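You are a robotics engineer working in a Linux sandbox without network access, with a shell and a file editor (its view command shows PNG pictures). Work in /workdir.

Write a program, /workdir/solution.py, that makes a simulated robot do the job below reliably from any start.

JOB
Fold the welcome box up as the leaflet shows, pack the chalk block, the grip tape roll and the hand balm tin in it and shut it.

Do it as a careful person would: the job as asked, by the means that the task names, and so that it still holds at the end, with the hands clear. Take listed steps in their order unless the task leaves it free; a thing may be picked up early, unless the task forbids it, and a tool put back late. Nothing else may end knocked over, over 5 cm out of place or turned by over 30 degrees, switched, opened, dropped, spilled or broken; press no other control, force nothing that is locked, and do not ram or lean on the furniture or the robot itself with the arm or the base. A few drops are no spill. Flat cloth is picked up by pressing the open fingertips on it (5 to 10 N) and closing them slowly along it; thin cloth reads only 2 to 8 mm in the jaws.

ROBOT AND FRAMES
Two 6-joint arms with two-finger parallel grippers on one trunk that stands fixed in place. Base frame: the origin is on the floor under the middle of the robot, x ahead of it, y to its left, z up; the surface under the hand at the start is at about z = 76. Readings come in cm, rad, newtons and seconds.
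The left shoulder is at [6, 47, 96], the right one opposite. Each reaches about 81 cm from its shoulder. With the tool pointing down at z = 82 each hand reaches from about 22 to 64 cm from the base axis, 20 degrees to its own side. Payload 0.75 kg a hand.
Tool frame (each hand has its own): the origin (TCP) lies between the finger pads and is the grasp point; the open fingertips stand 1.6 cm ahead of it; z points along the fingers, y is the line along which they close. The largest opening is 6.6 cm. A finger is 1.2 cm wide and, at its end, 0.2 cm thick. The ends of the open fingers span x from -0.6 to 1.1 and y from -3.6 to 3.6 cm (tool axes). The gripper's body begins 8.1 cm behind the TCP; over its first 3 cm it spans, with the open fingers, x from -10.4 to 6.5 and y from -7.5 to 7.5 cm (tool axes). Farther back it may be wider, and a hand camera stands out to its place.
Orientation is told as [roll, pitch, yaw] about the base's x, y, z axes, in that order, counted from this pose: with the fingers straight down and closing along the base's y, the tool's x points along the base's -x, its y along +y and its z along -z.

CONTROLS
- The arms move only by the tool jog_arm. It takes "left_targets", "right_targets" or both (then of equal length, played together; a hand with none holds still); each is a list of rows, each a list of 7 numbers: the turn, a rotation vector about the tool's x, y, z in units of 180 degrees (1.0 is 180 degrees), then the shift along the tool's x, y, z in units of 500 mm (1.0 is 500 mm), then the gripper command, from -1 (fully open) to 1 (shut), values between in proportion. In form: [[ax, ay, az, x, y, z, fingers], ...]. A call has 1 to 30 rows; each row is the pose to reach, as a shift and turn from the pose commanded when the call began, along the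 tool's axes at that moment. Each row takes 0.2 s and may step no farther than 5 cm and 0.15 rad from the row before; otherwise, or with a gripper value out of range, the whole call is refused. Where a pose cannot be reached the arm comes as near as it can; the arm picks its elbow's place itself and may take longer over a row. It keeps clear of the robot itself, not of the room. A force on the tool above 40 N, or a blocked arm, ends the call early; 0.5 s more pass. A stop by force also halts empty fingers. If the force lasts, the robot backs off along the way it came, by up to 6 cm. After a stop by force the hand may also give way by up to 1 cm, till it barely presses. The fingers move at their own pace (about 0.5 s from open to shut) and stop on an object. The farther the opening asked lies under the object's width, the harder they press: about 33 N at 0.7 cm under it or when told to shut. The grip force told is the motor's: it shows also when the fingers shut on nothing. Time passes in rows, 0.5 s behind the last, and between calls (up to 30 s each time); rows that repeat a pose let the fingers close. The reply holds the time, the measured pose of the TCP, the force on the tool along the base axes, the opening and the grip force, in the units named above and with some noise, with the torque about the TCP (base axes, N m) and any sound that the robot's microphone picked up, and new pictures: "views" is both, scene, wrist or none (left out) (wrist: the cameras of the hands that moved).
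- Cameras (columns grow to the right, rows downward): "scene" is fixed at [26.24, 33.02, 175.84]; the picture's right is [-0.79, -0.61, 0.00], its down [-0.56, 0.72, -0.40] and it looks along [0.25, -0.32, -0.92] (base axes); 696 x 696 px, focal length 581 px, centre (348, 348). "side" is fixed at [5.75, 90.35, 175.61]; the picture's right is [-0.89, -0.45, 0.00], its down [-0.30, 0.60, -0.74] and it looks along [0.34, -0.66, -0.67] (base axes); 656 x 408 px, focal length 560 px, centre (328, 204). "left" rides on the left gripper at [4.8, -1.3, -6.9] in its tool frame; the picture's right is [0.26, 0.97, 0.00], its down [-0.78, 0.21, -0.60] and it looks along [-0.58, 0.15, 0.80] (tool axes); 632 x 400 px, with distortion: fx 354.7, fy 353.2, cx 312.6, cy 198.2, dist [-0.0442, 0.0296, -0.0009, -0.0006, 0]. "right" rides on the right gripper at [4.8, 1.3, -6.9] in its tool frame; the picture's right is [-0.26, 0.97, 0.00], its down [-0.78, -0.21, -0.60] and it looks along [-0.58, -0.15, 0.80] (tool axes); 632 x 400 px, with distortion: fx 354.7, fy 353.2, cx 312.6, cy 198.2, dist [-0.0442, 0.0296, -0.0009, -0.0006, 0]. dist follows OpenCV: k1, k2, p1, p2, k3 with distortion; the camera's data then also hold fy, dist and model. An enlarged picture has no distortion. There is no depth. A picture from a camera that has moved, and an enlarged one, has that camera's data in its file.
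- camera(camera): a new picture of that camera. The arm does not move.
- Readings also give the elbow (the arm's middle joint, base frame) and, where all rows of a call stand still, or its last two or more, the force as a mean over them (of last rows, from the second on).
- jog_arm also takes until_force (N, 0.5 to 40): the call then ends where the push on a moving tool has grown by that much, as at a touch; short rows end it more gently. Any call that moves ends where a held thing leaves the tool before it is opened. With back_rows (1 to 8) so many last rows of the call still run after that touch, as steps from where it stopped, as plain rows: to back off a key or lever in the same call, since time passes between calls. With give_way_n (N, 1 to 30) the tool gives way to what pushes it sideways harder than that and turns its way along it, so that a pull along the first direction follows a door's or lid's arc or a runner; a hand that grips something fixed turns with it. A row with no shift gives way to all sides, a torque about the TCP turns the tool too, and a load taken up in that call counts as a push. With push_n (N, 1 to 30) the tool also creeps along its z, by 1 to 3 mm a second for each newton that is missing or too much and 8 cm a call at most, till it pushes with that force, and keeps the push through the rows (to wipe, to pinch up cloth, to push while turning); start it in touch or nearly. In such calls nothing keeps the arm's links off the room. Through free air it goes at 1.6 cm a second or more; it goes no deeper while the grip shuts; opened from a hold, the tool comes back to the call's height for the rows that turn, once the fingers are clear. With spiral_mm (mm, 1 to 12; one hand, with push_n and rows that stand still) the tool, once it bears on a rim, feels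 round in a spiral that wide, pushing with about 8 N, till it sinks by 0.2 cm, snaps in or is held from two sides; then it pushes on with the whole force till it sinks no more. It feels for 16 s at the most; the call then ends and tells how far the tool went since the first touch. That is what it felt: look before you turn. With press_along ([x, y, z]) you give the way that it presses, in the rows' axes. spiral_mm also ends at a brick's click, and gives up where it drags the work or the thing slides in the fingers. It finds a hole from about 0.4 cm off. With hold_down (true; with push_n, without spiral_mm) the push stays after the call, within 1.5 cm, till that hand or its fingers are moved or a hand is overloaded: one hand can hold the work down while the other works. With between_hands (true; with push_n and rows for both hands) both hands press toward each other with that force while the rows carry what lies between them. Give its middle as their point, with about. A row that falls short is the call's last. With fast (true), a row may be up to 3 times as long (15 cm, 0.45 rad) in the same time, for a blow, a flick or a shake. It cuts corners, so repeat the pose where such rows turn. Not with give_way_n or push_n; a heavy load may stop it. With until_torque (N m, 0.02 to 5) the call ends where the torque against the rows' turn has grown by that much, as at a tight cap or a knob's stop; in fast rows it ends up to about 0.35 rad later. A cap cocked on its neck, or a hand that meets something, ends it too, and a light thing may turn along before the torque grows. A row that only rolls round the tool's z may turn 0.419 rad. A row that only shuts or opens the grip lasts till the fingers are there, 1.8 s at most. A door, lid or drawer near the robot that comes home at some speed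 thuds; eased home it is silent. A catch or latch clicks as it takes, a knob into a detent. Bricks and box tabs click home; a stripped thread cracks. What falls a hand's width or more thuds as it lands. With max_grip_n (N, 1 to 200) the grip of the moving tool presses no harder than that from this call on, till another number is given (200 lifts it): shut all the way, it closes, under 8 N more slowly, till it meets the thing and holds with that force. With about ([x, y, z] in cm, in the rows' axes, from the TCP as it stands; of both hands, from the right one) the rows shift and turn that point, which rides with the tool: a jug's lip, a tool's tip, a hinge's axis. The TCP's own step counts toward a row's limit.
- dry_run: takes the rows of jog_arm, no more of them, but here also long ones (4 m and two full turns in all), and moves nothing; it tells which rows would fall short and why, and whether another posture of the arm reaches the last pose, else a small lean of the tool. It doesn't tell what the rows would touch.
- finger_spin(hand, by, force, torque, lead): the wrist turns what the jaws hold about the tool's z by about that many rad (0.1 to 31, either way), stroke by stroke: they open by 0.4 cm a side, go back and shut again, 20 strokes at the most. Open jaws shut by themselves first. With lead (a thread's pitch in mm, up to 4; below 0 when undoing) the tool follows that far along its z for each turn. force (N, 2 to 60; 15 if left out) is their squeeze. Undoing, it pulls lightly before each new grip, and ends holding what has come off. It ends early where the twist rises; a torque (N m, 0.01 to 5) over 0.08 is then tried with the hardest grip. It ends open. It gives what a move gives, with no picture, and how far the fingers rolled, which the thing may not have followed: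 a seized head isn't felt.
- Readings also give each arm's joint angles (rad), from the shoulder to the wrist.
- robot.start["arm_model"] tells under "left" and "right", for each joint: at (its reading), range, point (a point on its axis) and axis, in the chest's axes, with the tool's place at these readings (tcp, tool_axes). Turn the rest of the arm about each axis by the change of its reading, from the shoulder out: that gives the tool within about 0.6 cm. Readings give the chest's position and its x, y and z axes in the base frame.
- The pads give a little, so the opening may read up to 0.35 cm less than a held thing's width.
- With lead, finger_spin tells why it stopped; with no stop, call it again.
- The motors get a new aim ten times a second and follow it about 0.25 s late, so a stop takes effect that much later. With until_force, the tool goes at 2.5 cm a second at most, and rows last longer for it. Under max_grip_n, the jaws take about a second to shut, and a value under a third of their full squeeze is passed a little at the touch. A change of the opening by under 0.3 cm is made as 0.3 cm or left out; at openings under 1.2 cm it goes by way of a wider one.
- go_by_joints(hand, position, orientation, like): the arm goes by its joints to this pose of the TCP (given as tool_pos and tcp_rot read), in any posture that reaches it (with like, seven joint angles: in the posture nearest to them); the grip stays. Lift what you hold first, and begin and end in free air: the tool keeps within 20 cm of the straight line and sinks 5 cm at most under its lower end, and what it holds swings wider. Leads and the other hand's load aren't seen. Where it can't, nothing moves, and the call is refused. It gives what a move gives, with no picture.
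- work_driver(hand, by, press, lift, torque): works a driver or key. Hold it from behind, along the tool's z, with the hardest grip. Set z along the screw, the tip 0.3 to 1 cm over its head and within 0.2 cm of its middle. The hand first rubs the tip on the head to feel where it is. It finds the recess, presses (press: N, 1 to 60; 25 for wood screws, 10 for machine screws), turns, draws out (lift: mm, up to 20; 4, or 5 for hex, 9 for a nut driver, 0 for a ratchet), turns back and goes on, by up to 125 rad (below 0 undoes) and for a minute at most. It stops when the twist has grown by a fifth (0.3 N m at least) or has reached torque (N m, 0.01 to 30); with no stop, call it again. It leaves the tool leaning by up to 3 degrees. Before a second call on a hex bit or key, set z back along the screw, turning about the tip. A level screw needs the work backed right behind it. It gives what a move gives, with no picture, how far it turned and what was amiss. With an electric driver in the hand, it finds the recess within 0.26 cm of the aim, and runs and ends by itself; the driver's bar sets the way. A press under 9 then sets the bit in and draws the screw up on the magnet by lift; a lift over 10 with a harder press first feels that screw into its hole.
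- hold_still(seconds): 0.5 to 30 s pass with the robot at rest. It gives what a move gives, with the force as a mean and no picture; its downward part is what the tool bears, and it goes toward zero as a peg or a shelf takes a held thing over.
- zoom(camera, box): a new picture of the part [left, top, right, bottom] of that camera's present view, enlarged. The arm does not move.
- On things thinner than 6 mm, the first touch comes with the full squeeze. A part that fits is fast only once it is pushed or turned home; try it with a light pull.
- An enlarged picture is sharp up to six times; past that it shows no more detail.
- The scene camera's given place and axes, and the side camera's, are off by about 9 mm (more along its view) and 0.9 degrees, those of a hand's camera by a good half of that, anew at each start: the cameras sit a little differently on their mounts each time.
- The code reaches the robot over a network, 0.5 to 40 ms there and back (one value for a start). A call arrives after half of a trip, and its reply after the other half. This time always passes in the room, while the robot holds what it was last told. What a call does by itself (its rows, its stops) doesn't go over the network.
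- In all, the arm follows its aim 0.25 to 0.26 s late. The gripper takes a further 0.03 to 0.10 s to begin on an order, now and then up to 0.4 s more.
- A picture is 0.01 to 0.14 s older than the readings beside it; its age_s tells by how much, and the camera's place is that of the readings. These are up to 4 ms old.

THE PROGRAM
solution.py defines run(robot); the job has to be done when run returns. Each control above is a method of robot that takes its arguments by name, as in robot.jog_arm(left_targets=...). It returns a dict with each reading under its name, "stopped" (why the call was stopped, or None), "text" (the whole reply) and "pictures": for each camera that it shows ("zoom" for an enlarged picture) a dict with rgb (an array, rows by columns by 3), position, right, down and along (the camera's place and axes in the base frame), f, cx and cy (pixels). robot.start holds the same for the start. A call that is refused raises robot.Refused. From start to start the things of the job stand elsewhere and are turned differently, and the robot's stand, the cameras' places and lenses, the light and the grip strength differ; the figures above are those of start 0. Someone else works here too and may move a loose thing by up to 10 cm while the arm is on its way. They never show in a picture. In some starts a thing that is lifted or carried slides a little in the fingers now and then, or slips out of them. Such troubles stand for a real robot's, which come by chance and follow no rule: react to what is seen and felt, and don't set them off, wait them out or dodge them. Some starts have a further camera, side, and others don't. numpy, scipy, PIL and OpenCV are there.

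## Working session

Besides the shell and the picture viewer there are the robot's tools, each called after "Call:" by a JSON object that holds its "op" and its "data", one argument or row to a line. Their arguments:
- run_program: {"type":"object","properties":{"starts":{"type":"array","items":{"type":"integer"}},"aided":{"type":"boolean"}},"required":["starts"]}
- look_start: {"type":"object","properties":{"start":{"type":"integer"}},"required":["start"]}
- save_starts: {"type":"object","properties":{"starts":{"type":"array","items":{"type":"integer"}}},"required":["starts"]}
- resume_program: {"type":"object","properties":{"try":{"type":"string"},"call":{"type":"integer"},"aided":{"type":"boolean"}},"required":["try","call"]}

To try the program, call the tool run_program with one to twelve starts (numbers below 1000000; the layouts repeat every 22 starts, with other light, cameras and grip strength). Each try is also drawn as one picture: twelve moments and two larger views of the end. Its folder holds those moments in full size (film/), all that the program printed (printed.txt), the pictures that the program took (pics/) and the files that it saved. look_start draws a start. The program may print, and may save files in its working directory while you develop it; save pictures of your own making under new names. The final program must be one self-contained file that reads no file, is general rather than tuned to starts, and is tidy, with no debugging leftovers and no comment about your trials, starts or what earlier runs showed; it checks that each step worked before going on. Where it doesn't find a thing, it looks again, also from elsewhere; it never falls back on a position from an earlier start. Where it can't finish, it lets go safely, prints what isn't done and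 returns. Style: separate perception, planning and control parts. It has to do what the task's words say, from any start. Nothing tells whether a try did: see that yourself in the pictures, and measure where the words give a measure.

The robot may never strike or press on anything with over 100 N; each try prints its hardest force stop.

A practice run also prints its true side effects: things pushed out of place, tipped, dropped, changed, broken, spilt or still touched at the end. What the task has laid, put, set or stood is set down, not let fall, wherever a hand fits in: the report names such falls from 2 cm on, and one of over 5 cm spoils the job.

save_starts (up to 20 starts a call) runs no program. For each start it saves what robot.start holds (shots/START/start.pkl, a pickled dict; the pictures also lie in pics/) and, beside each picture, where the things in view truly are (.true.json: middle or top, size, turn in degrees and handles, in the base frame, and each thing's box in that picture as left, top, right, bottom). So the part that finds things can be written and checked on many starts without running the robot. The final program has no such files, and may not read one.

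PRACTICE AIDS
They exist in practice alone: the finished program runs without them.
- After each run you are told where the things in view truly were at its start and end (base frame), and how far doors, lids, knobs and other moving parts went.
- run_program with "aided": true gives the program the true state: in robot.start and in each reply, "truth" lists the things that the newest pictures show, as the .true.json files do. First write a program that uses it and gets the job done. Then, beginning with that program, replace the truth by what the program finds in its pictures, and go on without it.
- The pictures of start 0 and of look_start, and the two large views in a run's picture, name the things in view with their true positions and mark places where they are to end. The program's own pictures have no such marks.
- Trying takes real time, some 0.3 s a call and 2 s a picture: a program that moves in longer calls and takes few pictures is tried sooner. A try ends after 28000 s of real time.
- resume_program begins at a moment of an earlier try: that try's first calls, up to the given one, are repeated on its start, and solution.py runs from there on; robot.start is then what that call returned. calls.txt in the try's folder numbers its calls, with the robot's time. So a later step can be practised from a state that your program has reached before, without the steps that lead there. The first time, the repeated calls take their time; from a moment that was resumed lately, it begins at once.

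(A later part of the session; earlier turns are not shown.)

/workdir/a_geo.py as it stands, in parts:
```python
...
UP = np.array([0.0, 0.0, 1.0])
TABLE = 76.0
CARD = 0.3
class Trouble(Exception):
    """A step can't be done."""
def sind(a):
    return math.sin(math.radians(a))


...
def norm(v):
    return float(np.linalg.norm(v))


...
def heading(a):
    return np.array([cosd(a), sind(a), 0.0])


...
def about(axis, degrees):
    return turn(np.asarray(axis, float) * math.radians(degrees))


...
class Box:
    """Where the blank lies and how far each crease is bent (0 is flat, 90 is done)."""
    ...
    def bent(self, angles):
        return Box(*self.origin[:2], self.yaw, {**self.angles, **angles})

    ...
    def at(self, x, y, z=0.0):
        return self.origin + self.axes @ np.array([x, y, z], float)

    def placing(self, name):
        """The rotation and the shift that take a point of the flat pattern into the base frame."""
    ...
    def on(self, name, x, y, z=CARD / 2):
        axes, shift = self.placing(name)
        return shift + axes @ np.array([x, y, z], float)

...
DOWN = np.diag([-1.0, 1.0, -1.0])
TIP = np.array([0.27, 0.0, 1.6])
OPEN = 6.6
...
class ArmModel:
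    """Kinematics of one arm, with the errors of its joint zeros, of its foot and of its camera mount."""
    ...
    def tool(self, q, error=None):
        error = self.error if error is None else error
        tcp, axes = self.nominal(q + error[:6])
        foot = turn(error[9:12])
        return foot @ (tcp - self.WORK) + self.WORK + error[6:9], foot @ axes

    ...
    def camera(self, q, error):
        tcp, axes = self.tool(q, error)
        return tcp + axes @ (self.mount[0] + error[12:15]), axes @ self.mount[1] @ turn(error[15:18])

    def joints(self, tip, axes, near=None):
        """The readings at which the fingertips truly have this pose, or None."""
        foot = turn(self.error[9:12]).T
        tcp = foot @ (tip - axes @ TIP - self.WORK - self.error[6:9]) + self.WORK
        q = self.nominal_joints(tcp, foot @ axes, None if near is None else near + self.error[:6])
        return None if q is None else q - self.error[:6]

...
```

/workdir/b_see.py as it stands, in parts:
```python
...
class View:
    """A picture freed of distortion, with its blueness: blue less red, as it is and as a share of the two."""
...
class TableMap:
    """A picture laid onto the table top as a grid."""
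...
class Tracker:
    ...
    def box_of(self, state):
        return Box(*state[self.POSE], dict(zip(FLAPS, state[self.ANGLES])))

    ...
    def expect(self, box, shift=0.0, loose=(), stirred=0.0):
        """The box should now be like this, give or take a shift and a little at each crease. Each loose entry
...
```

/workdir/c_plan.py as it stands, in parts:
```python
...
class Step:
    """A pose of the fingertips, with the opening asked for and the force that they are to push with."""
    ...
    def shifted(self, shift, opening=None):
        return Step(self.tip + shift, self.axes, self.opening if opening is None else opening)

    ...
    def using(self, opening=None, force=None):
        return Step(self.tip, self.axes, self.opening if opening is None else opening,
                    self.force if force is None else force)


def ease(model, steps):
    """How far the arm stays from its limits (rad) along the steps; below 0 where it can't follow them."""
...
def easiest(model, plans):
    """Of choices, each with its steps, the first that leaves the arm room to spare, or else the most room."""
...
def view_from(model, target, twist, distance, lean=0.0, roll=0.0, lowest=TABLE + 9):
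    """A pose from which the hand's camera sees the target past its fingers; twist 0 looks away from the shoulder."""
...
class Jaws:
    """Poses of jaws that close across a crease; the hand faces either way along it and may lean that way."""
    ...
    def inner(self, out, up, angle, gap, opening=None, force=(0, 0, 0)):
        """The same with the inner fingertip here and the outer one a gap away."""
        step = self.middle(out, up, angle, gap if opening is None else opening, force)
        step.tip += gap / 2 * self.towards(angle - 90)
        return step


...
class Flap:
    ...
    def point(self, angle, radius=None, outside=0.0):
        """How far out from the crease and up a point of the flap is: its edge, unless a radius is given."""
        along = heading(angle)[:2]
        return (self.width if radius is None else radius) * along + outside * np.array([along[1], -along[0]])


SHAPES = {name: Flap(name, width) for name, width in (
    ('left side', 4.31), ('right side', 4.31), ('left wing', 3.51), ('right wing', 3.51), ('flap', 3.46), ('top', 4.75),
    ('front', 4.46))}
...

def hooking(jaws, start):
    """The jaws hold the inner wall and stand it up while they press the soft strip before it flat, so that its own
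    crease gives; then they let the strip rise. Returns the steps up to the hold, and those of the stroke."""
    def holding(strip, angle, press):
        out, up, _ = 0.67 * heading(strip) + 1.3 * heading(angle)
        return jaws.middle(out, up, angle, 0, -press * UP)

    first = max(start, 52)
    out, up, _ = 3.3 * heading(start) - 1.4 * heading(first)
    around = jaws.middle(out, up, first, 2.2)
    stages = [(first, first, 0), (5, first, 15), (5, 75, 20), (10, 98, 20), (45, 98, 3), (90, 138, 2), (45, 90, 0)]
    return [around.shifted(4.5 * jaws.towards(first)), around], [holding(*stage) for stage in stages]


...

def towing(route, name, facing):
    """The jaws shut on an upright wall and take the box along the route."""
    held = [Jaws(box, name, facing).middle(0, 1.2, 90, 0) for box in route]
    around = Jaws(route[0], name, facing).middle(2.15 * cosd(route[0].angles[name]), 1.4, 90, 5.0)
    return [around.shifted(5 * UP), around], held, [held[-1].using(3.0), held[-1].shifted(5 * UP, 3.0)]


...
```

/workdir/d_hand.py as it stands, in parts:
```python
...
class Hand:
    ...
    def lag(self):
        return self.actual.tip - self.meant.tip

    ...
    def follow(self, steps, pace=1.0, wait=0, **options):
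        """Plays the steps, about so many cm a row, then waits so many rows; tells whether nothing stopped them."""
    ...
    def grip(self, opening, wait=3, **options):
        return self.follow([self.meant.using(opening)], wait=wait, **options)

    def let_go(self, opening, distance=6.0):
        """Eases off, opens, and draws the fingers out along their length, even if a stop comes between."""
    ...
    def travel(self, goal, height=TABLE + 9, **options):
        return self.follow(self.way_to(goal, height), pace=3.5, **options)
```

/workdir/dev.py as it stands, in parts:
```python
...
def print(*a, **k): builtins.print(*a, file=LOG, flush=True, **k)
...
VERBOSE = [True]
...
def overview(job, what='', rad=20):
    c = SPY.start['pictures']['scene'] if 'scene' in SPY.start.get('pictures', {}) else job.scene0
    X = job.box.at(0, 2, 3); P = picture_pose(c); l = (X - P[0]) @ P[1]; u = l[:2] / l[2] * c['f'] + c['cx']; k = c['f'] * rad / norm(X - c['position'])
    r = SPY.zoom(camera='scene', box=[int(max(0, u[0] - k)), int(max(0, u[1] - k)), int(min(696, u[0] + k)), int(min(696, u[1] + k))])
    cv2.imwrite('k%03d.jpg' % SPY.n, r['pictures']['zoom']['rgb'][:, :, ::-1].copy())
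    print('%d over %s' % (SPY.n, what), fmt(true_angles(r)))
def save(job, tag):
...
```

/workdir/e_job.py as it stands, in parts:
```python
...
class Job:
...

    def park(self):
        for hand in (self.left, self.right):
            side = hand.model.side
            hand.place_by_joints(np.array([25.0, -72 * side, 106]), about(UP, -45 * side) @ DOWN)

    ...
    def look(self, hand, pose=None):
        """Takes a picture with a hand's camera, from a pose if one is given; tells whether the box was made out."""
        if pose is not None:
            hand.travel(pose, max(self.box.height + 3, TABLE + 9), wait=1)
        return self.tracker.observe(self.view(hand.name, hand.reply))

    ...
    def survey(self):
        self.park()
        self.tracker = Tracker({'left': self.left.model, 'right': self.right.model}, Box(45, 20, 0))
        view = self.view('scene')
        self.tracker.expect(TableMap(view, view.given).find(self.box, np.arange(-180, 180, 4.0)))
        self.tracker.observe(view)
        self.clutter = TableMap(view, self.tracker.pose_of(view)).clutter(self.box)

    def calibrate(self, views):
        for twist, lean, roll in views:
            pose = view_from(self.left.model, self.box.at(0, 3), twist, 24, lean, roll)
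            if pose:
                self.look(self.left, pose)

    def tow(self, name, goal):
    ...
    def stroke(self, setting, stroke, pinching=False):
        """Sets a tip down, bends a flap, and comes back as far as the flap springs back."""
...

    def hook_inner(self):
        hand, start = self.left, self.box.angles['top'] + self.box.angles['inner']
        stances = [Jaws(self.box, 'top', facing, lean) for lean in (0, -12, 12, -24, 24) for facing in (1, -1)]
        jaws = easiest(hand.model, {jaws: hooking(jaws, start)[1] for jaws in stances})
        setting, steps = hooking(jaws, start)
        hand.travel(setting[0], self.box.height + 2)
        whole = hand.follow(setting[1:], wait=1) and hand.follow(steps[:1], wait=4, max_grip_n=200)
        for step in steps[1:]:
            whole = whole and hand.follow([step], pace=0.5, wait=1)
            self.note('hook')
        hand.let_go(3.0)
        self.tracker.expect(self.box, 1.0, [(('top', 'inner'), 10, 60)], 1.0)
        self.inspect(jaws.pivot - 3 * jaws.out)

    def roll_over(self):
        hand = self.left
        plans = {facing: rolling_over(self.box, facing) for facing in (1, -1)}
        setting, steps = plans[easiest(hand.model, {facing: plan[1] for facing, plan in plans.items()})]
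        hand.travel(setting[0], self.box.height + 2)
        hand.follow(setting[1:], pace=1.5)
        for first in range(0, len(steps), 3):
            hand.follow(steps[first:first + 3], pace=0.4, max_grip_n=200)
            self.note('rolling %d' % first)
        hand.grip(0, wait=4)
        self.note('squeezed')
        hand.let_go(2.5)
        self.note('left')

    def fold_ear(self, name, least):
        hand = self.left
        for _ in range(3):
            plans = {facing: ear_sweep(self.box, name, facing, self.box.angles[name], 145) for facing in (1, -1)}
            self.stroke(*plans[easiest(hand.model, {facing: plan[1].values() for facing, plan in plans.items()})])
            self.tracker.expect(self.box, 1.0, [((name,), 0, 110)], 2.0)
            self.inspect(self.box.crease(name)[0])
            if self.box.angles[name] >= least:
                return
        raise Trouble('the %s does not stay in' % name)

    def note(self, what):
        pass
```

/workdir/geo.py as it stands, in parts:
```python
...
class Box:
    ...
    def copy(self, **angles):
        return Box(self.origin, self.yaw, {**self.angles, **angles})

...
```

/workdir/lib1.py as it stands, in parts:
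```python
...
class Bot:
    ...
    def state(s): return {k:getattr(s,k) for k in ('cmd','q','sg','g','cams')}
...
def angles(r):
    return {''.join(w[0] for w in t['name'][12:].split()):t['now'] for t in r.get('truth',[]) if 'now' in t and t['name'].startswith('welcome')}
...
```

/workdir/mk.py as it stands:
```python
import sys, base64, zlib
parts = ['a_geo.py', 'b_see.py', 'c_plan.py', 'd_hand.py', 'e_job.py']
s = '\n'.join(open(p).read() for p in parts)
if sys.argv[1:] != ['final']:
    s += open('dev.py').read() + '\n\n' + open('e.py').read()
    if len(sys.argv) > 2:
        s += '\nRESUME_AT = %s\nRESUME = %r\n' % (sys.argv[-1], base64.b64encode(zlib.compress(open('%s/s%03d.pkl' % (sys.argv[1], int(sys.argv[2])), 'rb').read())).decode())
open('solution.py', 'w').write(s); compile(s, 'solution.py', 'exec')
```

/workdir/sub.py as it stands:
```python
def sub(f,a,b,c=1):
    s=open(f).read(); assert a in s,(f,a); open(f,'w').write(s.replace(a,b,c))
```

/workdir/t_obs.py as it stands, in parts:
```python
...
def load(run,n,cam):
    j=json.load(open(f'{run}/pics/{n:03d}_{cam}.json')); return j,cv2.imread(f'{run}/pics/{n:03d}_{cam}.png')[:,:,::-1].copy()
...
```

```bash
cd /workdir; cat top.py t_plan.py; python3 - <<'E'
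import json,glob
for s in range(22):
    T={}
    for f in glob.glob(f'shots/{s}/pics/*.true.json'):
        d=json.load(open(f)); d=d if isinstance(d,list) else d.get('things',d)
        for t in d: T[t['name']]=t
    o=[]
    for n,t in T.items():
        if n.startswith('welcome box ') or n.startswith('goal'): continue
        c=t.get('centre',t.get('top'))
        o.append('%s(%.0f,%.0f%s)'%(n.replace('welcome ','').replace('grip tape ','').replace('hand balm ','').replace('goods ','').replace(' block',''),c[0],c[1],',%.0f'%t['yaw'] if n in('goods board','welcome box') else ''))
    print(s,' '.join(sorted(o)))
E
```

```text
exec(open('a_geo.py').read()+open('b_see.py').read()+open('c_plan.py').read())
import pickle,sys,time
ims=[]
for st in (0,3,5,7,8,9,10,12,13,14,19,21):
    start=pickle.load(open(f'shots/{st}/start.pkl','rb')); v=View(start['pictures']['scene']); tm=TableMap(v,v.given)
    box=tm.find(Box(45,20,0),np.arange(-180,180,4.)); cl=tm.clutter(box); t=time.time(); route=slide_route(tm,cl,box,Box(43,32,0)); print(st,route[-1].origin[:2],round(time.time()-t,2))
    im=tm.rgb[:,:,::-1].copy(); im[...,2]=im[...,2]*(1-cl)+255*cl; im=cv2.resize(im.astype(np.uint8),None,fx=2,fy=2)
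    for b in route:
        c=np.array([b.at(x,y)[:2] for x,y in mirrored([(8.1,-16.3),(12.9,-11.5),(12.9,11),(11.7,22.7),(6.6,28.3)])]); cv2.polylines(im,[np.int32((c-tm.CORNER)[:,::-1]*4)],True,(0,255,0),1)
    im=im[:300,50:470][::-1,::-1].copy(); cv2.putText(im,str(st),(5,22),0,.8,(0,255,255),2); ims.append(im)
cv2.imwrite('v/m.jpg',np.vstack([np.hstack(ims[i:i+4]) for i in range(0,12,4)]))
exec(''.join(open(f).read() for f in ('a_geo.py','b_see.py','c_plan.py')))
np.set_printoptions(precision=2,suppress=True,linewidth=200)
box=Box(0,0,0)
def show(j,st,every=3):
    for a,s in list(st.items())[::every]+[list(st.items())[-1]]:
        y=s.axes[:,1]*np.sign(s.axes[:,1]@j.out); A=s.tip-y*s.opening/2-j.pivot; B=s.tip+y*s.opening/2-j.pivot
        print('  %.0f A %.2f %.2f B %.2f %.2f roll %.0f op %.2f F %.0f'%(a,A@j.out,A[2],B@j.out,B[2],np.degrees(np.arcsin(y[2])),s.opening,s.force[2]))
for n,rest,top in (('top',20,172),('top',35,172),('top',49,172),('top',70,172)):
    f=SHAPES[n]; j=Jaws(box,n,1); print(n,rest); show(j,sweep(j,f,rest,top)[1],100)
b=box.bent(dict(front=46,top=78,inner=2)); show(Jaws(b,'front',1),dict(enumerate(rolling_over(b,1)[1])),2)
0 board(46,-16,161) box(43,12,-54) chalk(54,-19) roll(46,-16) table box left latch(59,-33) tin(37,-13)
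1 board(44,-16,-10) box(51,19,-27) chalk(35,-14) roll(44,-16) table box left latch(64,-28) tin(52,-17)
2 board(44,-8,11) box(50,23,0) chalk(35,-9) roll(44,-8) tin(53,-6)
3 board(45,-1,21) box(45,36,-129) chalk(37,-4) roll(45,-1) table box left latch(59,-13) tin(54,2)
4 board(49,-14,155) box(50,19,-17) chalk(58,-18) roll(49,-14) table box left latch(64,-28) tin(41,-10)
5 board(38,-9,-178) box(42,18,-91) chalk(48,-8) roll(38,-9) tin(30,-9)
6 board(37,-13,-14) box(41,14,-57) chalk(28,-11) roll(37,-13) table box left latch(59,-28) tin(46,-16)
7 board(36,-11,-96) box(42,17,-89) chalk(37,-2) roll(36,-11) tin(35,-20)
8 board(41,-6,-8) box(44,22,-78) chalk(32,-5) roll(41,-6) table box left latch(59,-18) tin(50,-7)
9 board(40,0,-91) box(57,30,-22) chalk(40,9) roll(40,0) table box left latch(69,-13) tin(40,-9)
10 board(34,-12,-70) box(47,18,-27) chalk(31,-4) roll(34,-12) table box left latch(59,-23) tin(38,-21)
11 board(43,-16,-6) box(45,15,33) chalk(34,-15) roll(43,-16) table box left latch(59,-33) tin(52,-17)
12 board(36,-6,-82) box(49,25,-34) chalk(35,2) roll(36,-6) tin(38,-15)
13 board(29,-8,78) box(50,17,-2) chalk(27,-17) roll(29,-8) table box left latch(59,-23) tin(31,1)
14 board(41,-15,5) box(43,10,15) chalk(32,-16) roll(41,-15) table box left latch(59,-33) tin(50,-14)
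15 board(48,-11,45) box(48,21,-19) chalk(42,-17) roll(48,-11) table box left latch(64,-28) tin(55,-5)
16 box(43,14,-8) chalk(55,-6) kitchen scale tare button(49,-76) kitchen scale(58,-71) roll(47,-9) teal t-shirt(35,-54) tin(38,-11)
17 board(41,-13,173) box(44,16,-34) chalk(50,-14) roll(41,-13) tin(32,-12)
18 board(42,-12,-168) box(44,18,-51) chalk(51,-10) roll(42,-12) table box left latch(59,-23) tin(33,-14)
19 board(40,-6,8) box(41,21,33) chalk(32,-7) roll(40,-6) table box left latch(59,-18) tin(49,-5)
20 board(50,-16,-166) box(51,20,30) chalk(59,-14) roll(50,-16) tin(42,-18)
21 board(38,-12,-158) box(43,25,-89) chalk(47,-8) roll(38,-12) table box left latch(59,-23) tin(30,-15)
```

```bash
cd /workdir; cat > top.py <<'E'
exec(open('a_geo.py').read()+open('b_see.py').read()+open('c_plan.py').read())
import pickle,sys,time
ims=[]
for st in (0,3,4,5,7,8,9,10,12,13,19,20):
    start=pickle.load(open(f'shots/{st}/start.pkl','rb')); v=View(start['pictures']['scene']); tm=TableMap(v,v.given)
    im=cv2.resize(tm.rgb[:,:,::-1].astype(np.uint8),None,fx=2,fy=2)
    px=lambda x,y:(int((y-tm.CORNER[1])*4),int((x-tm.CORNER[0])*4))
    for r in (57,66,75): cv2.circle(im,px(6,-47),r*4,(0,0,255),1)
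    for r in (42,57): cv2.circle(im,px(6,47),r*4,(0,255,0),1)
    for x in range(20,80,10):
        for y in range(-30,60,10): cv2.circle(im,px(x,y),2 if (x,y)!=(40,0) else 4,(255,255,255),-1)
    im=im[:280,50:430][::-1,::-1].copy(); cv2.putText(im,str(st),(5,22),0,.8,(0,255,255),2); ims.append(im)
cv2.imwrite('v/m.jpg',np.vstack([np.hstack(ims[i:i+4]) for i in range(0,12,4)]))
E
python3 top.py
```

```text
(no output)
```

View /workdir/v/m.jpg

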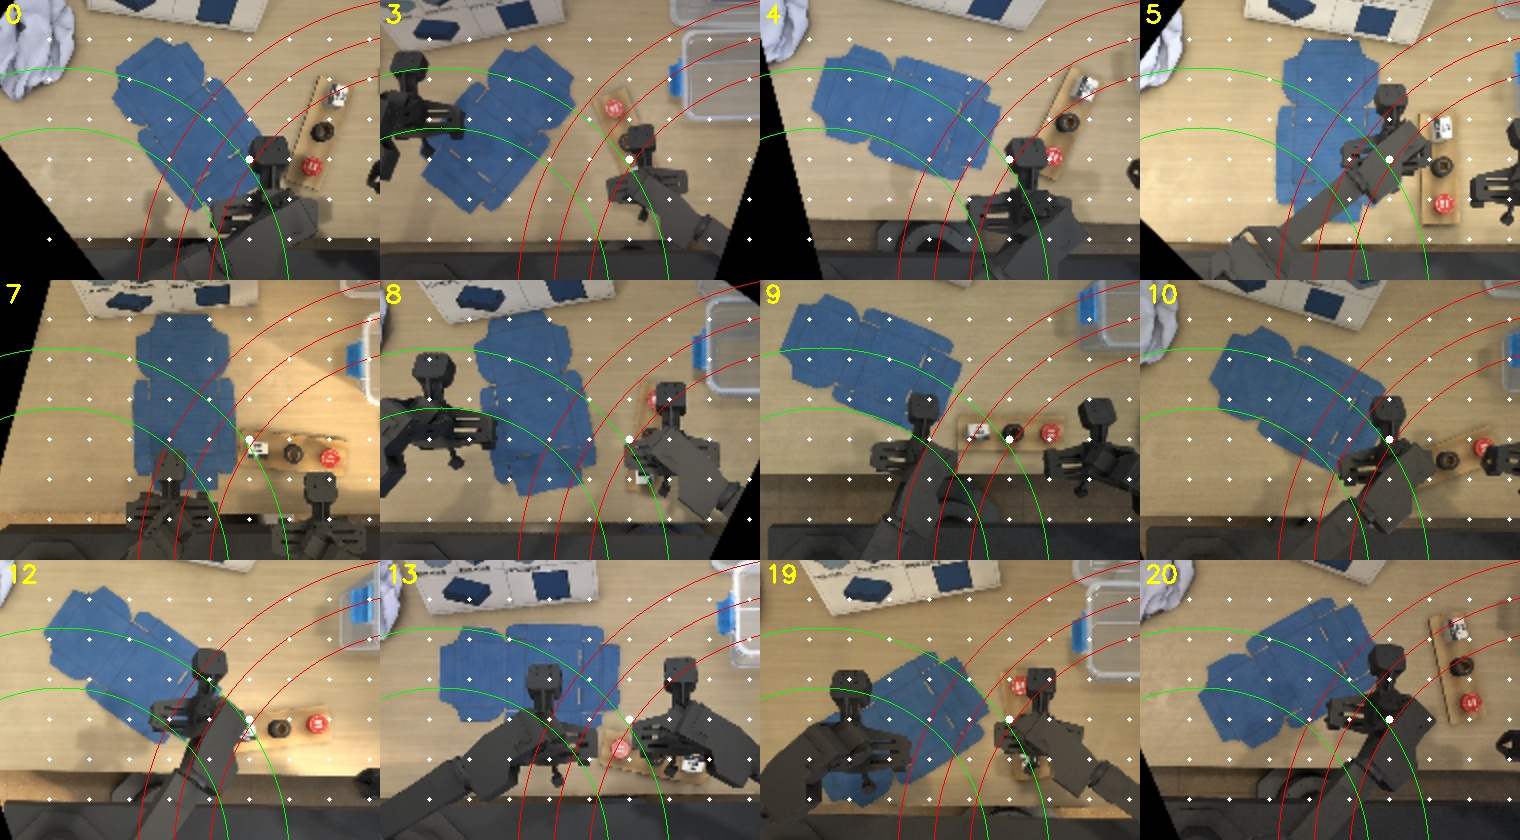

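```bash
cd /workdir; cat sub.py
python3 - <<'E'
import re
s=open('c_plan.py').read()
a=s.index('def hooking('); b=s.index('def towing(')
new='''def holding_up(jaws, start):
    """The inner tip stays on the base, leaning back out of the inner wall's way, while the outer finger stands the
    front wall up. Returns the steps down to the card, and those of the stroke."""
    def corner(angle):
        return SHAPES['front'].point(angle, None, CARD / 2) - (0, CARD / 2)

    anchor, steps = OPEN - 0.3 - corner(start)[0], []
    for angle, roll in np.linspace((start, 0), (92, 40), 12):
        gap = (corner(angle) + (anchor, 0)) @ heading(roll)[:2]
        steps.append(jaws.inner(-anchor, CARD / 2 + 0.2 * sind(roll), 90 + roll, gap, gap - 0.3, -13 * UP))
    down = jaws.inner(-anchor, CARD / 2 + 0.1, 92, OPEN)
    return [down.shifted(5.5 * UP), down.shifted(0.3 * UP), down.using(force=-13 * UP)], steps


def prodding(point, push, axes, force=0.0):
    """The shut fingertips touch a point of a surface, with whichever corner leads in the way of the push."""
    return Step(point - push * (np.abs(push @ axes)[:2] @ (0.58, 0.2)), axes, 0, force * push)


def rolled_wall(box, angle):
    """The box with its front wall upright and the inner wall turned so far over."""
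    return box.bent({'front': 90, 'top': min(angle, 90), 'inner': max(angle - 90, 0)})


def pressing_over(box, roll, lean):
    """Shut fingertips press the inner wall down over the ears, near its edge."""
    axes = box.axes @ about([1, 0, 0], roll) @ about([0, 1, 0], -lean) @ about(UP, 90) @ DOWN
    steps = []
    for angle in np.linspace(40, 128, 12):
        wall = rolled_wall(box, angle)
        steps.append(prodding(wall.on('inner', -4.5, -15.75, 0), wall.placing('inner')[0][:, 2], axes,
                              np.interp(angle, [80, 100, 115, 128], [0, 6, 6, 3])))
    return steps


def squeezing(box, jaws):
    """The inner fingertip takes the inner wall on down while the outer finger closes in on the front wall."""
    steps = []
    for angle in np.linspace(128, 180, 10):
        tip = rolled_wall(box, angle).on('inner', 0, -15.1, 0) - jaws.pivot
        gap = CARD / 2 - tip @ jaws.out + np.interp(angle, [128, 140], [0.5, 0])
        steps.append(jaws.inner(tip @ jaws.out, tip[2], 90, gap))
    return [steps[0].shifted(4 * UP, steps[0].opening + 1), steps[0].shifted(0.5 * UP)], steps


'''
open('c_plan.py','w').write(s[:a]+new+s[b:])
s=open('e_job.py').read()
a=s.index('    def hook_inner('); b=s.index('    def fold_ear(')
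new='''    def roll_over(self):
        left, right, box = self.left, self.right, self.box
        jaws = Jaws(box, 'front', 1, 20, -4.5)
        setting, holding = holding_up(jaws, box.angles['front'])
        plans = {(roll, lean): pressing_over(box, roll, lean) for roll in range(10, 45, 5) for lean in (25, 32)}
        choice = easiest(right.model, plans); pressing = plans[choice]; print(choice, ease(right.model, pressing))
        around, squeeze = squeezing(box, jaws)
        right.travel(pressing[0].shifted(-9 * pressing[0].axes[:, 2]), TABLE + 18)
        left.travel(setting[0], box.height + 2)
        left.follow(setting[1:2], pace=1.5)
        left.follow(setting[2:] + holding[:1], pace=0.5, wait=2, max_grip_n=8)
        left.follow(holding, pace=0.5, wait=1)
        self.note('held')
        for step in pressing:
            right.follow([step], pace=0.5, wait=1)
            self.note('pressing')
        left.let_go(OPEN, 5)
        self.note('let go')
        left.follow(around[:1], pace=1.5)
        left.follow(around[1:], wait=1, max_grip_n=200)
        for step in squeeze[:4]:
            left.follow([step], pace=0.4, wait=1)
            self.note('squeezing')
        right.follow([pressing[-1].shifted(-12 * pressing[-1].axes[:, 2])], pace=1.5)
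        for step in squeeze[4:]:
            left.follow([step], pace=0.4, wait=1)
            self.note('squeezing')
        left.grip(0, wait=4)
        self.note('squeezed')
        left.let_go(2.5)
        self.note('left')

'''
s=s[:a]+new+s[b:]
s=s.replace('''    def calibrate(self, views):
        for twist, lean, roll in views:
            pose = view_from(self.left.model, self.box.at(0, 3), twist, 24, lean, roll)
            if pose:
                self.look(self.left, pose)
''','''    def calibrate(self, hand, target, views):
        for twist, lean, roll in views:
            pose = view_from(hand.model, target, twist, 24, lean, roll, self.box.height + 3)
            if pose:
                self.look(hand, pose)
''')
s=s.replace('''    def park(self):
        for hand in (self.left, self.right):
''','''    def park(self, *hands):
        for hand in hands:
''').replace("        self.park()\n","        self.park(self.left, self.right)\n")
open('e_job.py','w').write(s)
E
cat > t_plan.py <<'E'
exec(''.join(open(f).read() for f in ('a_geo.py','b_see.py','c_plan.py')))
import pickle
np.set_printoptions(precision=2,suppress=True,linewidth=200)
st=pickle.load(open('shots/0/start.pkl','rb')); L,R=ArmModel('left',st),ArmModel('right',st)
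box=Box(40,22,5,dict(front=50,top=63))
j=Jaws(box,'front',1,20,-4.5)
se,h=holding_up(j,50); ar,sq=squeezing(box,j); print(ease(L,se+h),ease(L,ar+sq))
loc=lambda s:((s.tip-box.origin)@box.axes, s.axes[:,2]@box.axes, s.axes[:,0]@box.axes,s.opening)
for s in (se[1],h[0],h[-1],ar[1],sq[-1]): print(*loc(s))
for roll in range(10,45,5): print(roll,[round(ease(R,pressing_over(box,roll,l)),2) for l in (25,32,40)])
for s in pressing_over(box,30,25)[::2]: print(*loc(s))
for v in ((0,-15,0),(-90,5,45),(90,5,-45),(-45,-15,30),(45,-15,-30),(0,-35,0),(0,10,0)):
    p=view_from(R,box.at(0,0),v[0],24,v[1],v[2],87); q=R.joints(p.tip,p.axes); c=R.camera(q,R.error); l=(box.at(0,0)-c[0])@c[1]
    print(v,p.tip,q,np.degrees(np.arctan(l[:2]/l[2])),norm(l))
E
python3 t_plan.py
```

```text
def sub(f,a,b,c=1):
    s=open(f).read(); assert a in s,(f,a); open(f,'w').write(s.replace(a,b,c))
0.24830458300940972 0.27300679904984726
[ 4.5  -7.13  1.01] [-0.34 -0.03 -0.94] [-0.94  0.01  0.34] 6.6
[ 4.5  -6.99  0.49] [-0.34  0.   -0.94] [-0.94 -0.    0.34] 6.0
[ 4.5  -5.75  2.28] [-0.34 -0.6  -0.72] [-0.94  0.22  0.26] 5.009568740647781
[ 4.5  -5.94  3.45] [-0.34  0.   -0.94] [-0.94 -0.    0.34] 3.7448610519747425
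[ 4.5  -6.82  1.69] [-0.34  0.   -0.94] [-0.94 -0.    0.34] 0.9699999999999994
10 [-1.0, -1.0, -1.0]
15 [-1.0, -1.0, -1.0]
20 [-1.0, -1.0, np.float64(-0.12)]
25 [np.float64(-0.09), np.float64(-0.01), np.float64(-0.0)]
30 [np.float64(0.06), np.float64(0.07), np.float64(0.05)]
35 [np.float64(0.13), np.float64(0.13), np.float64(0.1)]
40 [np.float64(0.17), np.float64(0.16), np.float64(0.13)]
[-4.5  -4.74  8.01] [ 0.42  0.45 -0.78] [-0.   -0.87 -0.5 ] 0
[-4.5  -3.77  7.08] [ 0.42  0.45 -0.78] [-0.   -0.87 -0.5 ] 0
[-4.5  -3.2   6.12] [ 0.42  0.45 -0.78] [-0.   -0.87 -0.5 ] 0
[-4.5  -2.9   5.11] [ 0.42  0.45 -0.78] [-0.   -0.87 -0.5 ] 0
[-4.5  -2.84  4.18] [ 0.42  0.45 -0.78] [-0.   -0.87 -0.5 ] 0
[-4.5  -3.02  3.26] [ 0.42  0.45 -0.78] [-0.   -0.87 -0.5 ] 0
(0, -15, 0) [32.68 10.63 87.  ] [ 1.14  0.97  0.6  -0.01  1.31  0.03] [ 2.23 -3.21] 27.0949904321448
(-90, 5, 45) [31.69 17.   87.  ] [1.17 0.79 1.14 0.11 0.42 1.51] [-0.82 -8.68] 24.381943922228405
(90, 5, -45) [40.07 10.28 87.  ] [ 1.05  0.71  1.29 -0.13  0.35 -1.49] [  4.52 -11.31] 25.70608606849319
(-45, -15, 30) [32.31 15.29 87.  ] [1.12 0.87 0.88 0.21 0.84 0.76] [-1.27 -9.63] 24.70855115476328
(45, -15, -30) [36.68 10.9  87.  ] [ 1.14  0.78  1.05 -0.26  0.77 -0.69] [  2.59 -12.67] 25.611615794520745
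(0, -35, 0) [33.01 11.52 87.  ] [ 1.14  0.71  1.21 -0.03  0.62  0.05] [ -1.42 -16.72] 26.243535330477254
(0, 10, 0) [28.71  1.84 89.59] [1.13 0.96 0.53 0.   1.83 0.02] [ 9.25 21.96] 34.701700556001576
```

```bash
cd /workdir; cat > e.py <<'E'
def tip_doubt(job, hand, step):
    tr = job.tracker; q = hand.model.joints(step.tip, step.axes); part = tr.PARTS[hand.name]
    def rel(s):
        tcp, ax = hand.model.tool(q, s[part]); b = tr.box_of(s); return (tcp + ax @ TIP - b.origin) @ b.axes
    J = np.column_stack([(rel(tr.state + 1e-4 * e) - rel(tr.state)) / 1e-4 for e in np.eye(tr.SIZE)])
    print('tip sd', np.sqrt(np.diag(J @ tr.cover @ J.T)), 'err', tr.state[part] * np.r_[[57.3] * 6, 1, 1, 1, [57.3] * 3, 1, 1, 1, [57.3] * 3])
def trial(job):
    job.tracker.loose = []
    job.tracker.expect(job.box.bent({'front': 50, 'top': 63}))
    VERBOSE[0] = False
    job.tow('right side', Box(40, 22, 5))
    job.park(job.left)
    for v in ((0,-15,0),(-90,5,45),(90,5,-45),(-45,-15,30),(45,-15,-30),(0,-35,0)):
        job.calibrate(job.right, job.box.at(0, 0), [v]); tip_doubt(job, job.right, pressing_over(job.box, 35, 25)[-1])
    save(job, 'cal')
    VERBOSE[0] = True
    job.roll_over(); overview(job)
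E
python3 mk.py runs/039_start0 239
```

```text
(no output)
```

Call:
{"op": "resume_program", "data": {
  "try": "039_start0",
  "call": 239,
  "aided": true
}}

```text
start 0: the program ran to its end; ended at 726 s after 85 calls; force stops 1, the hardest at 40 N; side effects: none; picture: runs/042_start0/film.png
truly, at the start (base frame, cm): welcome box middle [43.4, 12.1, 76.1], turned -54.0 degrees; chalk block middle [54.4, -19.2, 78.3], turned 165.0 degrees; welcome box inside top [43.6, 12.2, 76.3], turned -54.0 degrees; grip tape roll middle [45.9, -16.3, 78.1], turned 161.0 degrees; hand balm tin middle [37.3, -13.4, 78.1], turned 161.0 degrees; welcome box left front ear middle [29.4, 15.1, 76.1], turned to -0.0 degrees (shut 90.0, open 0.0); welcome box inner wall middle [31.9, 3.6, 76.1], turned to 0.0 degrees (shut 90.0, open 0.0); welcome box wall top middle [33.9, 5.1, 76.1], turned to 0.0 degrees (shut 90.0, open 0.0); goods board middle [45.9, -16.3, 76.4], turned 161.0 degrees; welcome box front wall middle [35.9, 6.6, 76.1], turned to -0.0 degrees (shut 90.0, open 0.0); welcome box right front ear middle [42.1, -2.3, 76.1], turned to -0.0 degrees (shut 90.0, open 0.0); welcome box left side middle [37.0, 20.8, 76.1], turned to 0.0 degrees (shut 90.0, open 0.0); table box left latch middle [58.7, -32.7, 87.9], turned to 148.0 degrees (shut 0.0, open 150.0); welcome box right side middle [49.8, 3.4, 76.1], turned to -0.0 degrees (shut 90.0, open 0.0); welcome box left back ear middle [44.5, 26.3, 76.1], turned to 0.0 degrees (shut 90.0, open 0.0); welcome box back wall middle [51.0, 17.6, 76.1], turned to -0.0 degrees (shut 90.0, open 0.0)
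truly, at the end (base frame, cm): welcome box middle [40.8, 22.4, 76.1], turned 3.0 degrees; chalk block middle [54.4, -19.2, 78.3], turned 165.0 degrees; welcome box inside top [40.8, 22.6, 76.3], turned 3.0 degrees; grip tape roll middle [45.9, -16.3, 78.1], turned 161.0 degrees; hand balm tin middle [37.3, -13.4, 78.1], turned 161.0 degrees; welcome box inner wall middle [41.2, 15.0, 81.7], turned to 2.0 degrees (shut 90.0, open 0.0); welcome box right front ear middle [47.9, 15.5, 79.0], turned to 80.8 degrees (shut 90.0, open 0.0); welcome box wall top middle [41.3, 13.2, 80.0], turned to 78.0 degrees (shut 90.0, open 0.0); welcome box front wall middle [41.2, 14.1, 78.0], turned to 57.3 degrees (shut 90.0, open 0.0); welcome box right side middle [50.1, 22.9, 78.2], turned to 71.5 degrees (shut 90.0, open 0.0); welcome box left front ear middle [34.5, 14.9, 78.9], turned to 81.5 degrees (shut 90.0, open 0.0); welcome box right back ear middle [47.5, 30.0, 78.9], turned to 79.1 degrees (shut 90.0, open 0.0); welcome box left side middle [31.6, 22.0, 78.2], turned to 74.2 degrees (shut 90.0, open 0.0); welcome box back wall middle [40.4, 31.7, 76.1], turned to 0.0 degrees (shut 90.0, open 0.0); welcome box left back ear middle [33.5, 29.5, 78.8], turned to 74.5 degrees (shut 90.0, open 0.0); welcome box right lid wing middle [49.7, 41.3, 76.2], turned to 0.3 degrees (shut 90.0, open 0.0)
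truly, parts that move: welcome box left front ear turns from 90 (shut) to 0 (open) degrees: -0 at the start, -0 to 141.2 on the way, 81.5 at the end; welcome box inner wall turns from 90 (shut) to 0 (open) degrees: 0 at the start, 0 to 7.6 on the way, 2 at the end; welcome box wall top turns from 90 (shut) to 0 (open) degrees: 0 at the start, 0 to 98.6 on the way, 78 at the end; welcome box front wall turns from 90 (shut) to 0 (open) degrees: -0 at the start, -0 to 98.7 on the way, 57.3 at the end; welcome box right front ear turns from 90 (shut) to 0 (open) degrees: -0 at the start, -0 to 141.3 on the way, 80.8 at the end; welcome box left side turns from 90 (shut) to 0 (open) degrees: 0 at the start, 0 to 90.9 on the way, 74.2 at the end; table box left latch turns from 0 (shut) to 150 (open) degrees: 148 at the start, 148 to 148 on the way, 148 at the end; welcome box right side turns from 90 (shut) to 0 (open) degrees: -0 at the start, -0 to 90.9 on the way, 71.5 at the end
```

```bash
cd /workdir; cut -c1-230 runs/042_start0/log.txt
```

```text
247 t623 see left ok [169 176] [39.9 21.8  4.9] front=48 top=63 inner=2 ls=74 lfe=74 lbe=75 rs=72 rfe=79 rbe=80 | true [39.2, 21.9] 5.0  lbe=75 ls=73 lfe=77 rbe=79 top=63 front=49 rs=72 rfe=80
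251 t635 see right ok [227 248] [39.9 21.7  4.7] front=48 top=63 inner=2 ls=73 lfe=75 lbe=75 rs=72 rfe=79 rbe=80 | true [39.2, 21.9] 5.0  lfe=77 top=63 front=49 ls=73 rfe=80 lbe=75 rs=72 rbe=79
tip sd [0.51 0.45 0.44] err [-0.6   0.25 -0.19  2.21 -2.37 -0.43  0.09  0.01 -0.05  0.04  0.01  0.05 -0.   -0.07  0.12 -0.05  0.06  0.03]
253 t639 see right ok [198 218] [40.  21.9  5. ] front=49 top=62 inner=2 ls=73 lfe=76 lbe=75 rs=72 rfe=79 rbe=80 | true [39.2, 21.9] 5.0  lfe=77 ls=73 top=63 front=49 lbe=75 rfe=80 rs=72 rbe=79
tip sd [0.17 0.13 0.34] err [-1.2   0.31  0.17  2.47 -2.28 -1.55  0.02  0.09 -0.01 -0.    0.03 -0.18 -0.31  0.33  0.04 -0.53  0.2   0.06]
256 t648 see right ok [182 205] [40.  21.9  5. ] front=49 top=62 inner=2 ls=73 lfe=76 lbe=75 rs=72 rfe=79 rbe=80 | true [39.2, 21.9] 5.0  top=63 front=49 lfe=77 rfe=80 ls=73 rs=72 lbe=75 rbe=79
tip sd [0.07 0.08 0.22] err [-0.87  0.33 -0.53  1.85 -1.2  -0.8  -0.   -0.15  0.05 -0.04  0.02  0.04 -0.53  0.17  0.48 -0.79  0.7   0.44]
258 t654 see right ok [269 286] [40.  21.9  5. ] front=49 top=62 inner=2 ls=73 lfe=76 lbe=75 rs=72 rfe=79 rbe=80 | true [39.2, 21.9] 5.0  lfe=77 ls=73 top=63 front=49 lbe=75 rfe=80 rs=72 rbe=79
tip sd [0.07 0.07 0.2 ] err [-0.87  0.28 -0.55  1.87 -1.1  -0.8   0.01 -0.13  0.02  0.01  0.03  0.03 -0.53  0.17  0.47 -0.79  0.7   0.46]
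260 t660 see right ok [221 229] [40.  21.9  5. ] front=49 top=62 inner=2 ls=73 lfe=76 lbe=75 rs=72 rfe=79 rbe=80 | true [39.2, 21.9] 5.0  top=63 lfe=77 front=49 rfe=80 ls=73 rs=72 lbe=75 rbe=79
tip sd [0.06 0.07 0.17] err [-0.87  0.26 -0.56  1.86 -1.   -0.82  0.01 -0.11 -0.    0.05  0.06  0.01 -0.52  0.17  0.46 -0.8   0.7   0.46]
262 t663 see right ok [217 225] [40.  21.9  5. ] front=49 top=62 inner=2 ls=73 lfe=76 lbe=75 rs=72 rfe=79 rbe=80 | true [39.2, 21.9] 5.0  lfe=77 top=63 front=49 ls=73 rfe=80 lbe=75 rs=72 rbe=79
tip sd [0.06 0.07 0.16] err [-0.87  0.27 -0.57  1.84 -1.02 -0.82  0.01 -0.11 -0.    0.05  0.07  0.01 -0.52  0.17  0.46 -0.8   0.7   0.46]
== SAVED 262 cal
(40, 25) 0.17466541459390483
   265 l lag [-0.02  0.05  0.05] F [4.1, -1.9, 3.8] w 6.59 gf 0.0
   266 l lag [ 0.    0.18 -0.04] F [-19.3, 13.5, 27.3] w 6.12 gf 1.9
   267 l lag [-0.    0.09 -0.13] F [-4.5, -0.5, 25.1] w 4.82 gf 4.4
268 note held [39.2, 21.9, 76.1] 5.0 0 rfe=118 top=54 front=96 rs=72 rbe=79 lfe=117 ls=73 lbe=75
   269 r lag [-0.02 -0.12  0.02] F [-8.0, -21.7, 1.1] w 0.0 gf 24.2
270 note pressing [39.2, 21.9, 76.1] 5.0 0 rfe=118 top=54 front=97 rs=71 lfe=118 ls=72 rbe=79 lbe=75
   271 r lag [-0.   -0.06 -0.02] F [-6.9, -22.3, 2.4] w 0.0 gf 24.5
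272 note pressing [39.2, 21.9, 76.1] 5.0 0 rfe=119 top=54 front=97 lfe=118 rs=71 ls=72 rbe=79 lbe=75
   273 r lag [-0.08 -0.09  0.01] F [-7.2, -22.5, 2.9] w 0.0 gf 24.6
274 note pressing [39.2, 21.9, 76.1] 5.0 0 rfe=119 top=54 front=97 lfe=118 rs=71 ls=72 rbe=79 lbe=75
   275 r lag [ 0.02 -0.14  0.05] F [-7.7, -22.5, 2.1] w 0.0 gf 24.9
276 note pressing [39.2, 21.9, 76.1] 5.0 0 rfe=119 lfe=118 top=54 front=97 rs=71 ls=72 rbe=79 lbe=75
   277 r lag [ 0.05 -0.12  0.25] F [-7.7, -24.8, 3.7] w 0.0 gf 24.3
278 note pressing [39.2, 21.9, 76.1] 5.0 0 rfe=122 lfe=122 top=55 front=98 rs=71 ls=72 rbe=79 lbe=75
   279 r lag [ 0.12 -0.03  0.64] F [-8.4, -22.7, 6.4] w 0.0 gf 24.8
280 note pressing [39.3, 21.9, 76.1] 5.0 0 rfe=124 lfe=124 inner=2 top=56 front=98 rs=72 ls=72 rbe=79 lbe=75
   281 r lag [0.14 0.07 0.98] F [-6.6, -19.9, 14.0] w 0.0 gf 24.0
282 note pressing [39.3, 22.0, 76.1] 4.0 0 rfe=127 lfe=126 inner=5 top=56 front=98 rs=73 ls=73 rbe=79 lbe=75
   283 r lag [0.18 0.2  1.29] F [-9.0, -24.7, 19.3] w 0.0 gf 24.2
284 note pressing [39.3, 22.0, 76.1] 4.0 0 rfe=129 lfe=129 inner=7 top=58 front=99 rs=74 ls=74 rbe=79 lbe=75
   285 r lag [0.2  0.26 1.69] F [-13.7, -27.0, 22.9] w 0.0 gf 24.7
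286 note pressing [39.4, 22.1, 76.1] 4.0 0 rfe=130 lfe=130 inner=7 top=59 front=99 rs=74 ls=74 rbe=79 lbe=75
   287 r lag [0.19 0.37 2.1 ] F [-4.7, -3.4, 24.8] w 0.0 gf 24.2
288 note pressing [39.4, 22.1, 76.1] 4.0 0 rfe=132 lfe=131 inner=7 top=60 front=98 rs=75 ls=75 lbe=75 rbe=79
   289 r lag [0.21 0.55 2.5 ] F [-5.0, 1.9, 25.7] w 0.0 gf 24.8
290 note pressing [39.4, 22.2, 76.1] 3.0 0 rfe=133 lfe=132 inner=7 top=61 front=99 rs=75 ls=75 lbe=75 rbe=79
   291 r lag [0.19 0.83 2.93] F [-1.4, 7.3, 22.1] w 0.0 gf 24.1
292 note pressing [39.4, 22.2, 76.1] 3.0 0 rfe=134 lfe=134 inner=8 top=62 front=98 rs=76 ls=76 lbe=75 rbe=79
   293 l lag [-0.1   0.1  -0.01] F [9.9, -5.0, -8.1] w 6.59 gf 0.0
   294 l lag [ 0.06  0.01 -0.1 ] F [-1.0, -1.1, -6.9] w 6.59 gf 0.0
295 note let go [39.5, 22.3, 76.1] 3.0 0 lfe=136 inner=6 rfe=136 rs=77 top=67 ls=77 front=97 rbe=79 lbe=75
   296 l lag [0.01 0.   0.  ] F [-16.7, 10.6, 0.7] w 4.79 gf 0.0
   297 l lag [0.05 0.04 1.67] F [4.8, -0.9, 25.9] w 3.82 gf 3.5
   298 l lag [ 0.08 -0.    2.12] F [-1.6, 3.3, 27.4] w 3.82 gf 4.0
299 note squeezing [39.5, 22.3, 76.1] 3.0 0 rfe=139 lfe=139 inner=6 top=72 front=96 ls=80 rs=80 lbe=75 rbe=79
   300 l lag [ 0.16 -0.06  2.33] F [-1.6, 3.7, 30.8] w 3.46 gf 4.8
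301 note squeezing [39.7, 22.1, 76.1] 2.0 0 rfe=140 lfe=140 inner=6 top=74 front=96 ls=81 rs=81 lbe=75 rbe=79
   302 l lag [ 0.25 -0.05  2.52] F [3.7, -0.3, 31.9] w 2.95 gf 4.7
303 note squeezing [39.8, 22.0, 76.1] 1.0 0 rfe=141 lfe=141 inner=5 top=75 front=96 ls=82 rs=82 lbe=75 rbe=79
  >> 304 stopped in row 3 (left hand): the force on the tool passed its limit at 40 N (the readings are from after the stop); the commanded pose is now the measured one
   304 l lag [0. 0. 0.] F [8.6, -4.1, 3.9] w 2.7 gf 0.9
305 note squeezing [40.0, 22.0, 76.1] 1.0 0 rfe=141 lfe=141 inner=4 top=77 front=95 ls=82 rs=82 lbe=75 rbe=79
   306 r lag [-0.22  0.97  4.79] F [5.1, 17.7, -2.9] w 0.0 gf 24.7
   307 l lag [ 0.66 -0.57  2.62] F [-14.8, 9.8, 17.9] w 2.38 gf 1.8
308 note squeezing [40.3, 21.8, 76.1] 1.0 0 rfe=134 top=94 inner=2 front=84 rs=90 lfe=132 rbe=79 ls=90 lbe=75
   309 l lag [ 0.7  -0.64  2.72] F [-17.1, 12.2, 17.7] w 2.12 gf 1.7
310 note squeezing [40.4, 21.7, 76.2] 1.0 0 rfe=130 top=98 inner=2 front=81 rs=91 lfe=128 rbe=79 ls=91 lbe=75
   311 l lag [ 0.71 -0.49  2.84] F [-3.1, 3.7, 18.8] w 1.94 gf 3.2
312 note squeezing [40.4, 21.7, 76.2] 1.0 0 rfe=129 inner=2 top=98 front=81 rs=91 lfe=128 rbe=79 ls=91 lbe=75
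   313 l lag [ 0.76 -0.44  2.93] F [-17.8, 12.7, 18.4] w 1.69 gf 5.3
314 note squeezing [40.5, 21.6, 76.2] 1.0 0 rfe=129 inner=2 top=98 front=80 rs=91 lfe=127 rbe=79 ls=91 lbe=75
   315 l lag [ 0.77 -0.33  2.99] F [-10.0, 10.5, 17.9] w 1.44 gf 4.8
316 note squeezing [40.5, 21.5, 76.2] 1.0 0 rfe=129 inner=2 top=98 front=80 rs=91 lfe=127 rbe=79 ls=91 lbe=75
   317 l lag [ 0.81 -0.29  3.02] F [-16.6, 13.9, 18.3] w 1.01 gf 4.3
318 note squeezing [40.5, 21.3, 76.2] 1.0 0 rfe=128 inner=3 top=98 front=80 rs=91 lfe=126 rbe=79 ls=91 lbe=75
   319 l lag [ 0.91 -0.46  3.02] F [-15.2, 13.2, 18.1] w 0.0 gf 24.5
320 note squeezed [40.7, 20.8, 76.2] 0.0 0 rfe=125 inner=3 top=99 front=79 rs=90 lfe=123 rbe=79 ls=90 lbe=74
   321 l lag [ 0.39 -0.36  1.42] F [1.8, -2.7, -5.6] w 2.48 gf 0.1
   322 l lag [ 0.28 -0.17  1.3 ] F [-20.6, 11.4, -3.0] w 2.48 gf 0.1
323 note left [40.8, 22.4, 76.1] 3.0 0 inner=2 rfe=81 top=78 front=57 rs=72 lfe=82 rbe=79 ls=74 lbe=74
324 over  inner=2 rfe=81 top=78 front=57 rs=72 lfe=82 rbe=79 ls=74 lbe=74
```

```bash
cd /workdir
python3 - <<'E'
from sub import sub
sub('c_plan.py',"np.linspace((start, 0), (92, 40), 12)","np.linspace((start, 0), (85, 40), 12)")
sub('c_plan.py',"90 + roll, gap, gap - 0.3, -13 * UP))","90 + roll, gap, gap - 0.3 * (roll < 20), -13 * UP))")
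sub('c_plan.py',"np.linspace(40, 128, 12)","np.linspace(50, 128, 9)")
sub('e_job.py',"""            self.note('pressing')
""","""            self.note('pressing')
        if right.lag[2] > 1.2:
            raise Trouble('jam')
""")
E
cat > e.py <<'E'
def trial(job):
    job.roll_over(); overview(job)
E
python3 mk.py runs/042_start0 262
```

```text
(no output)
```

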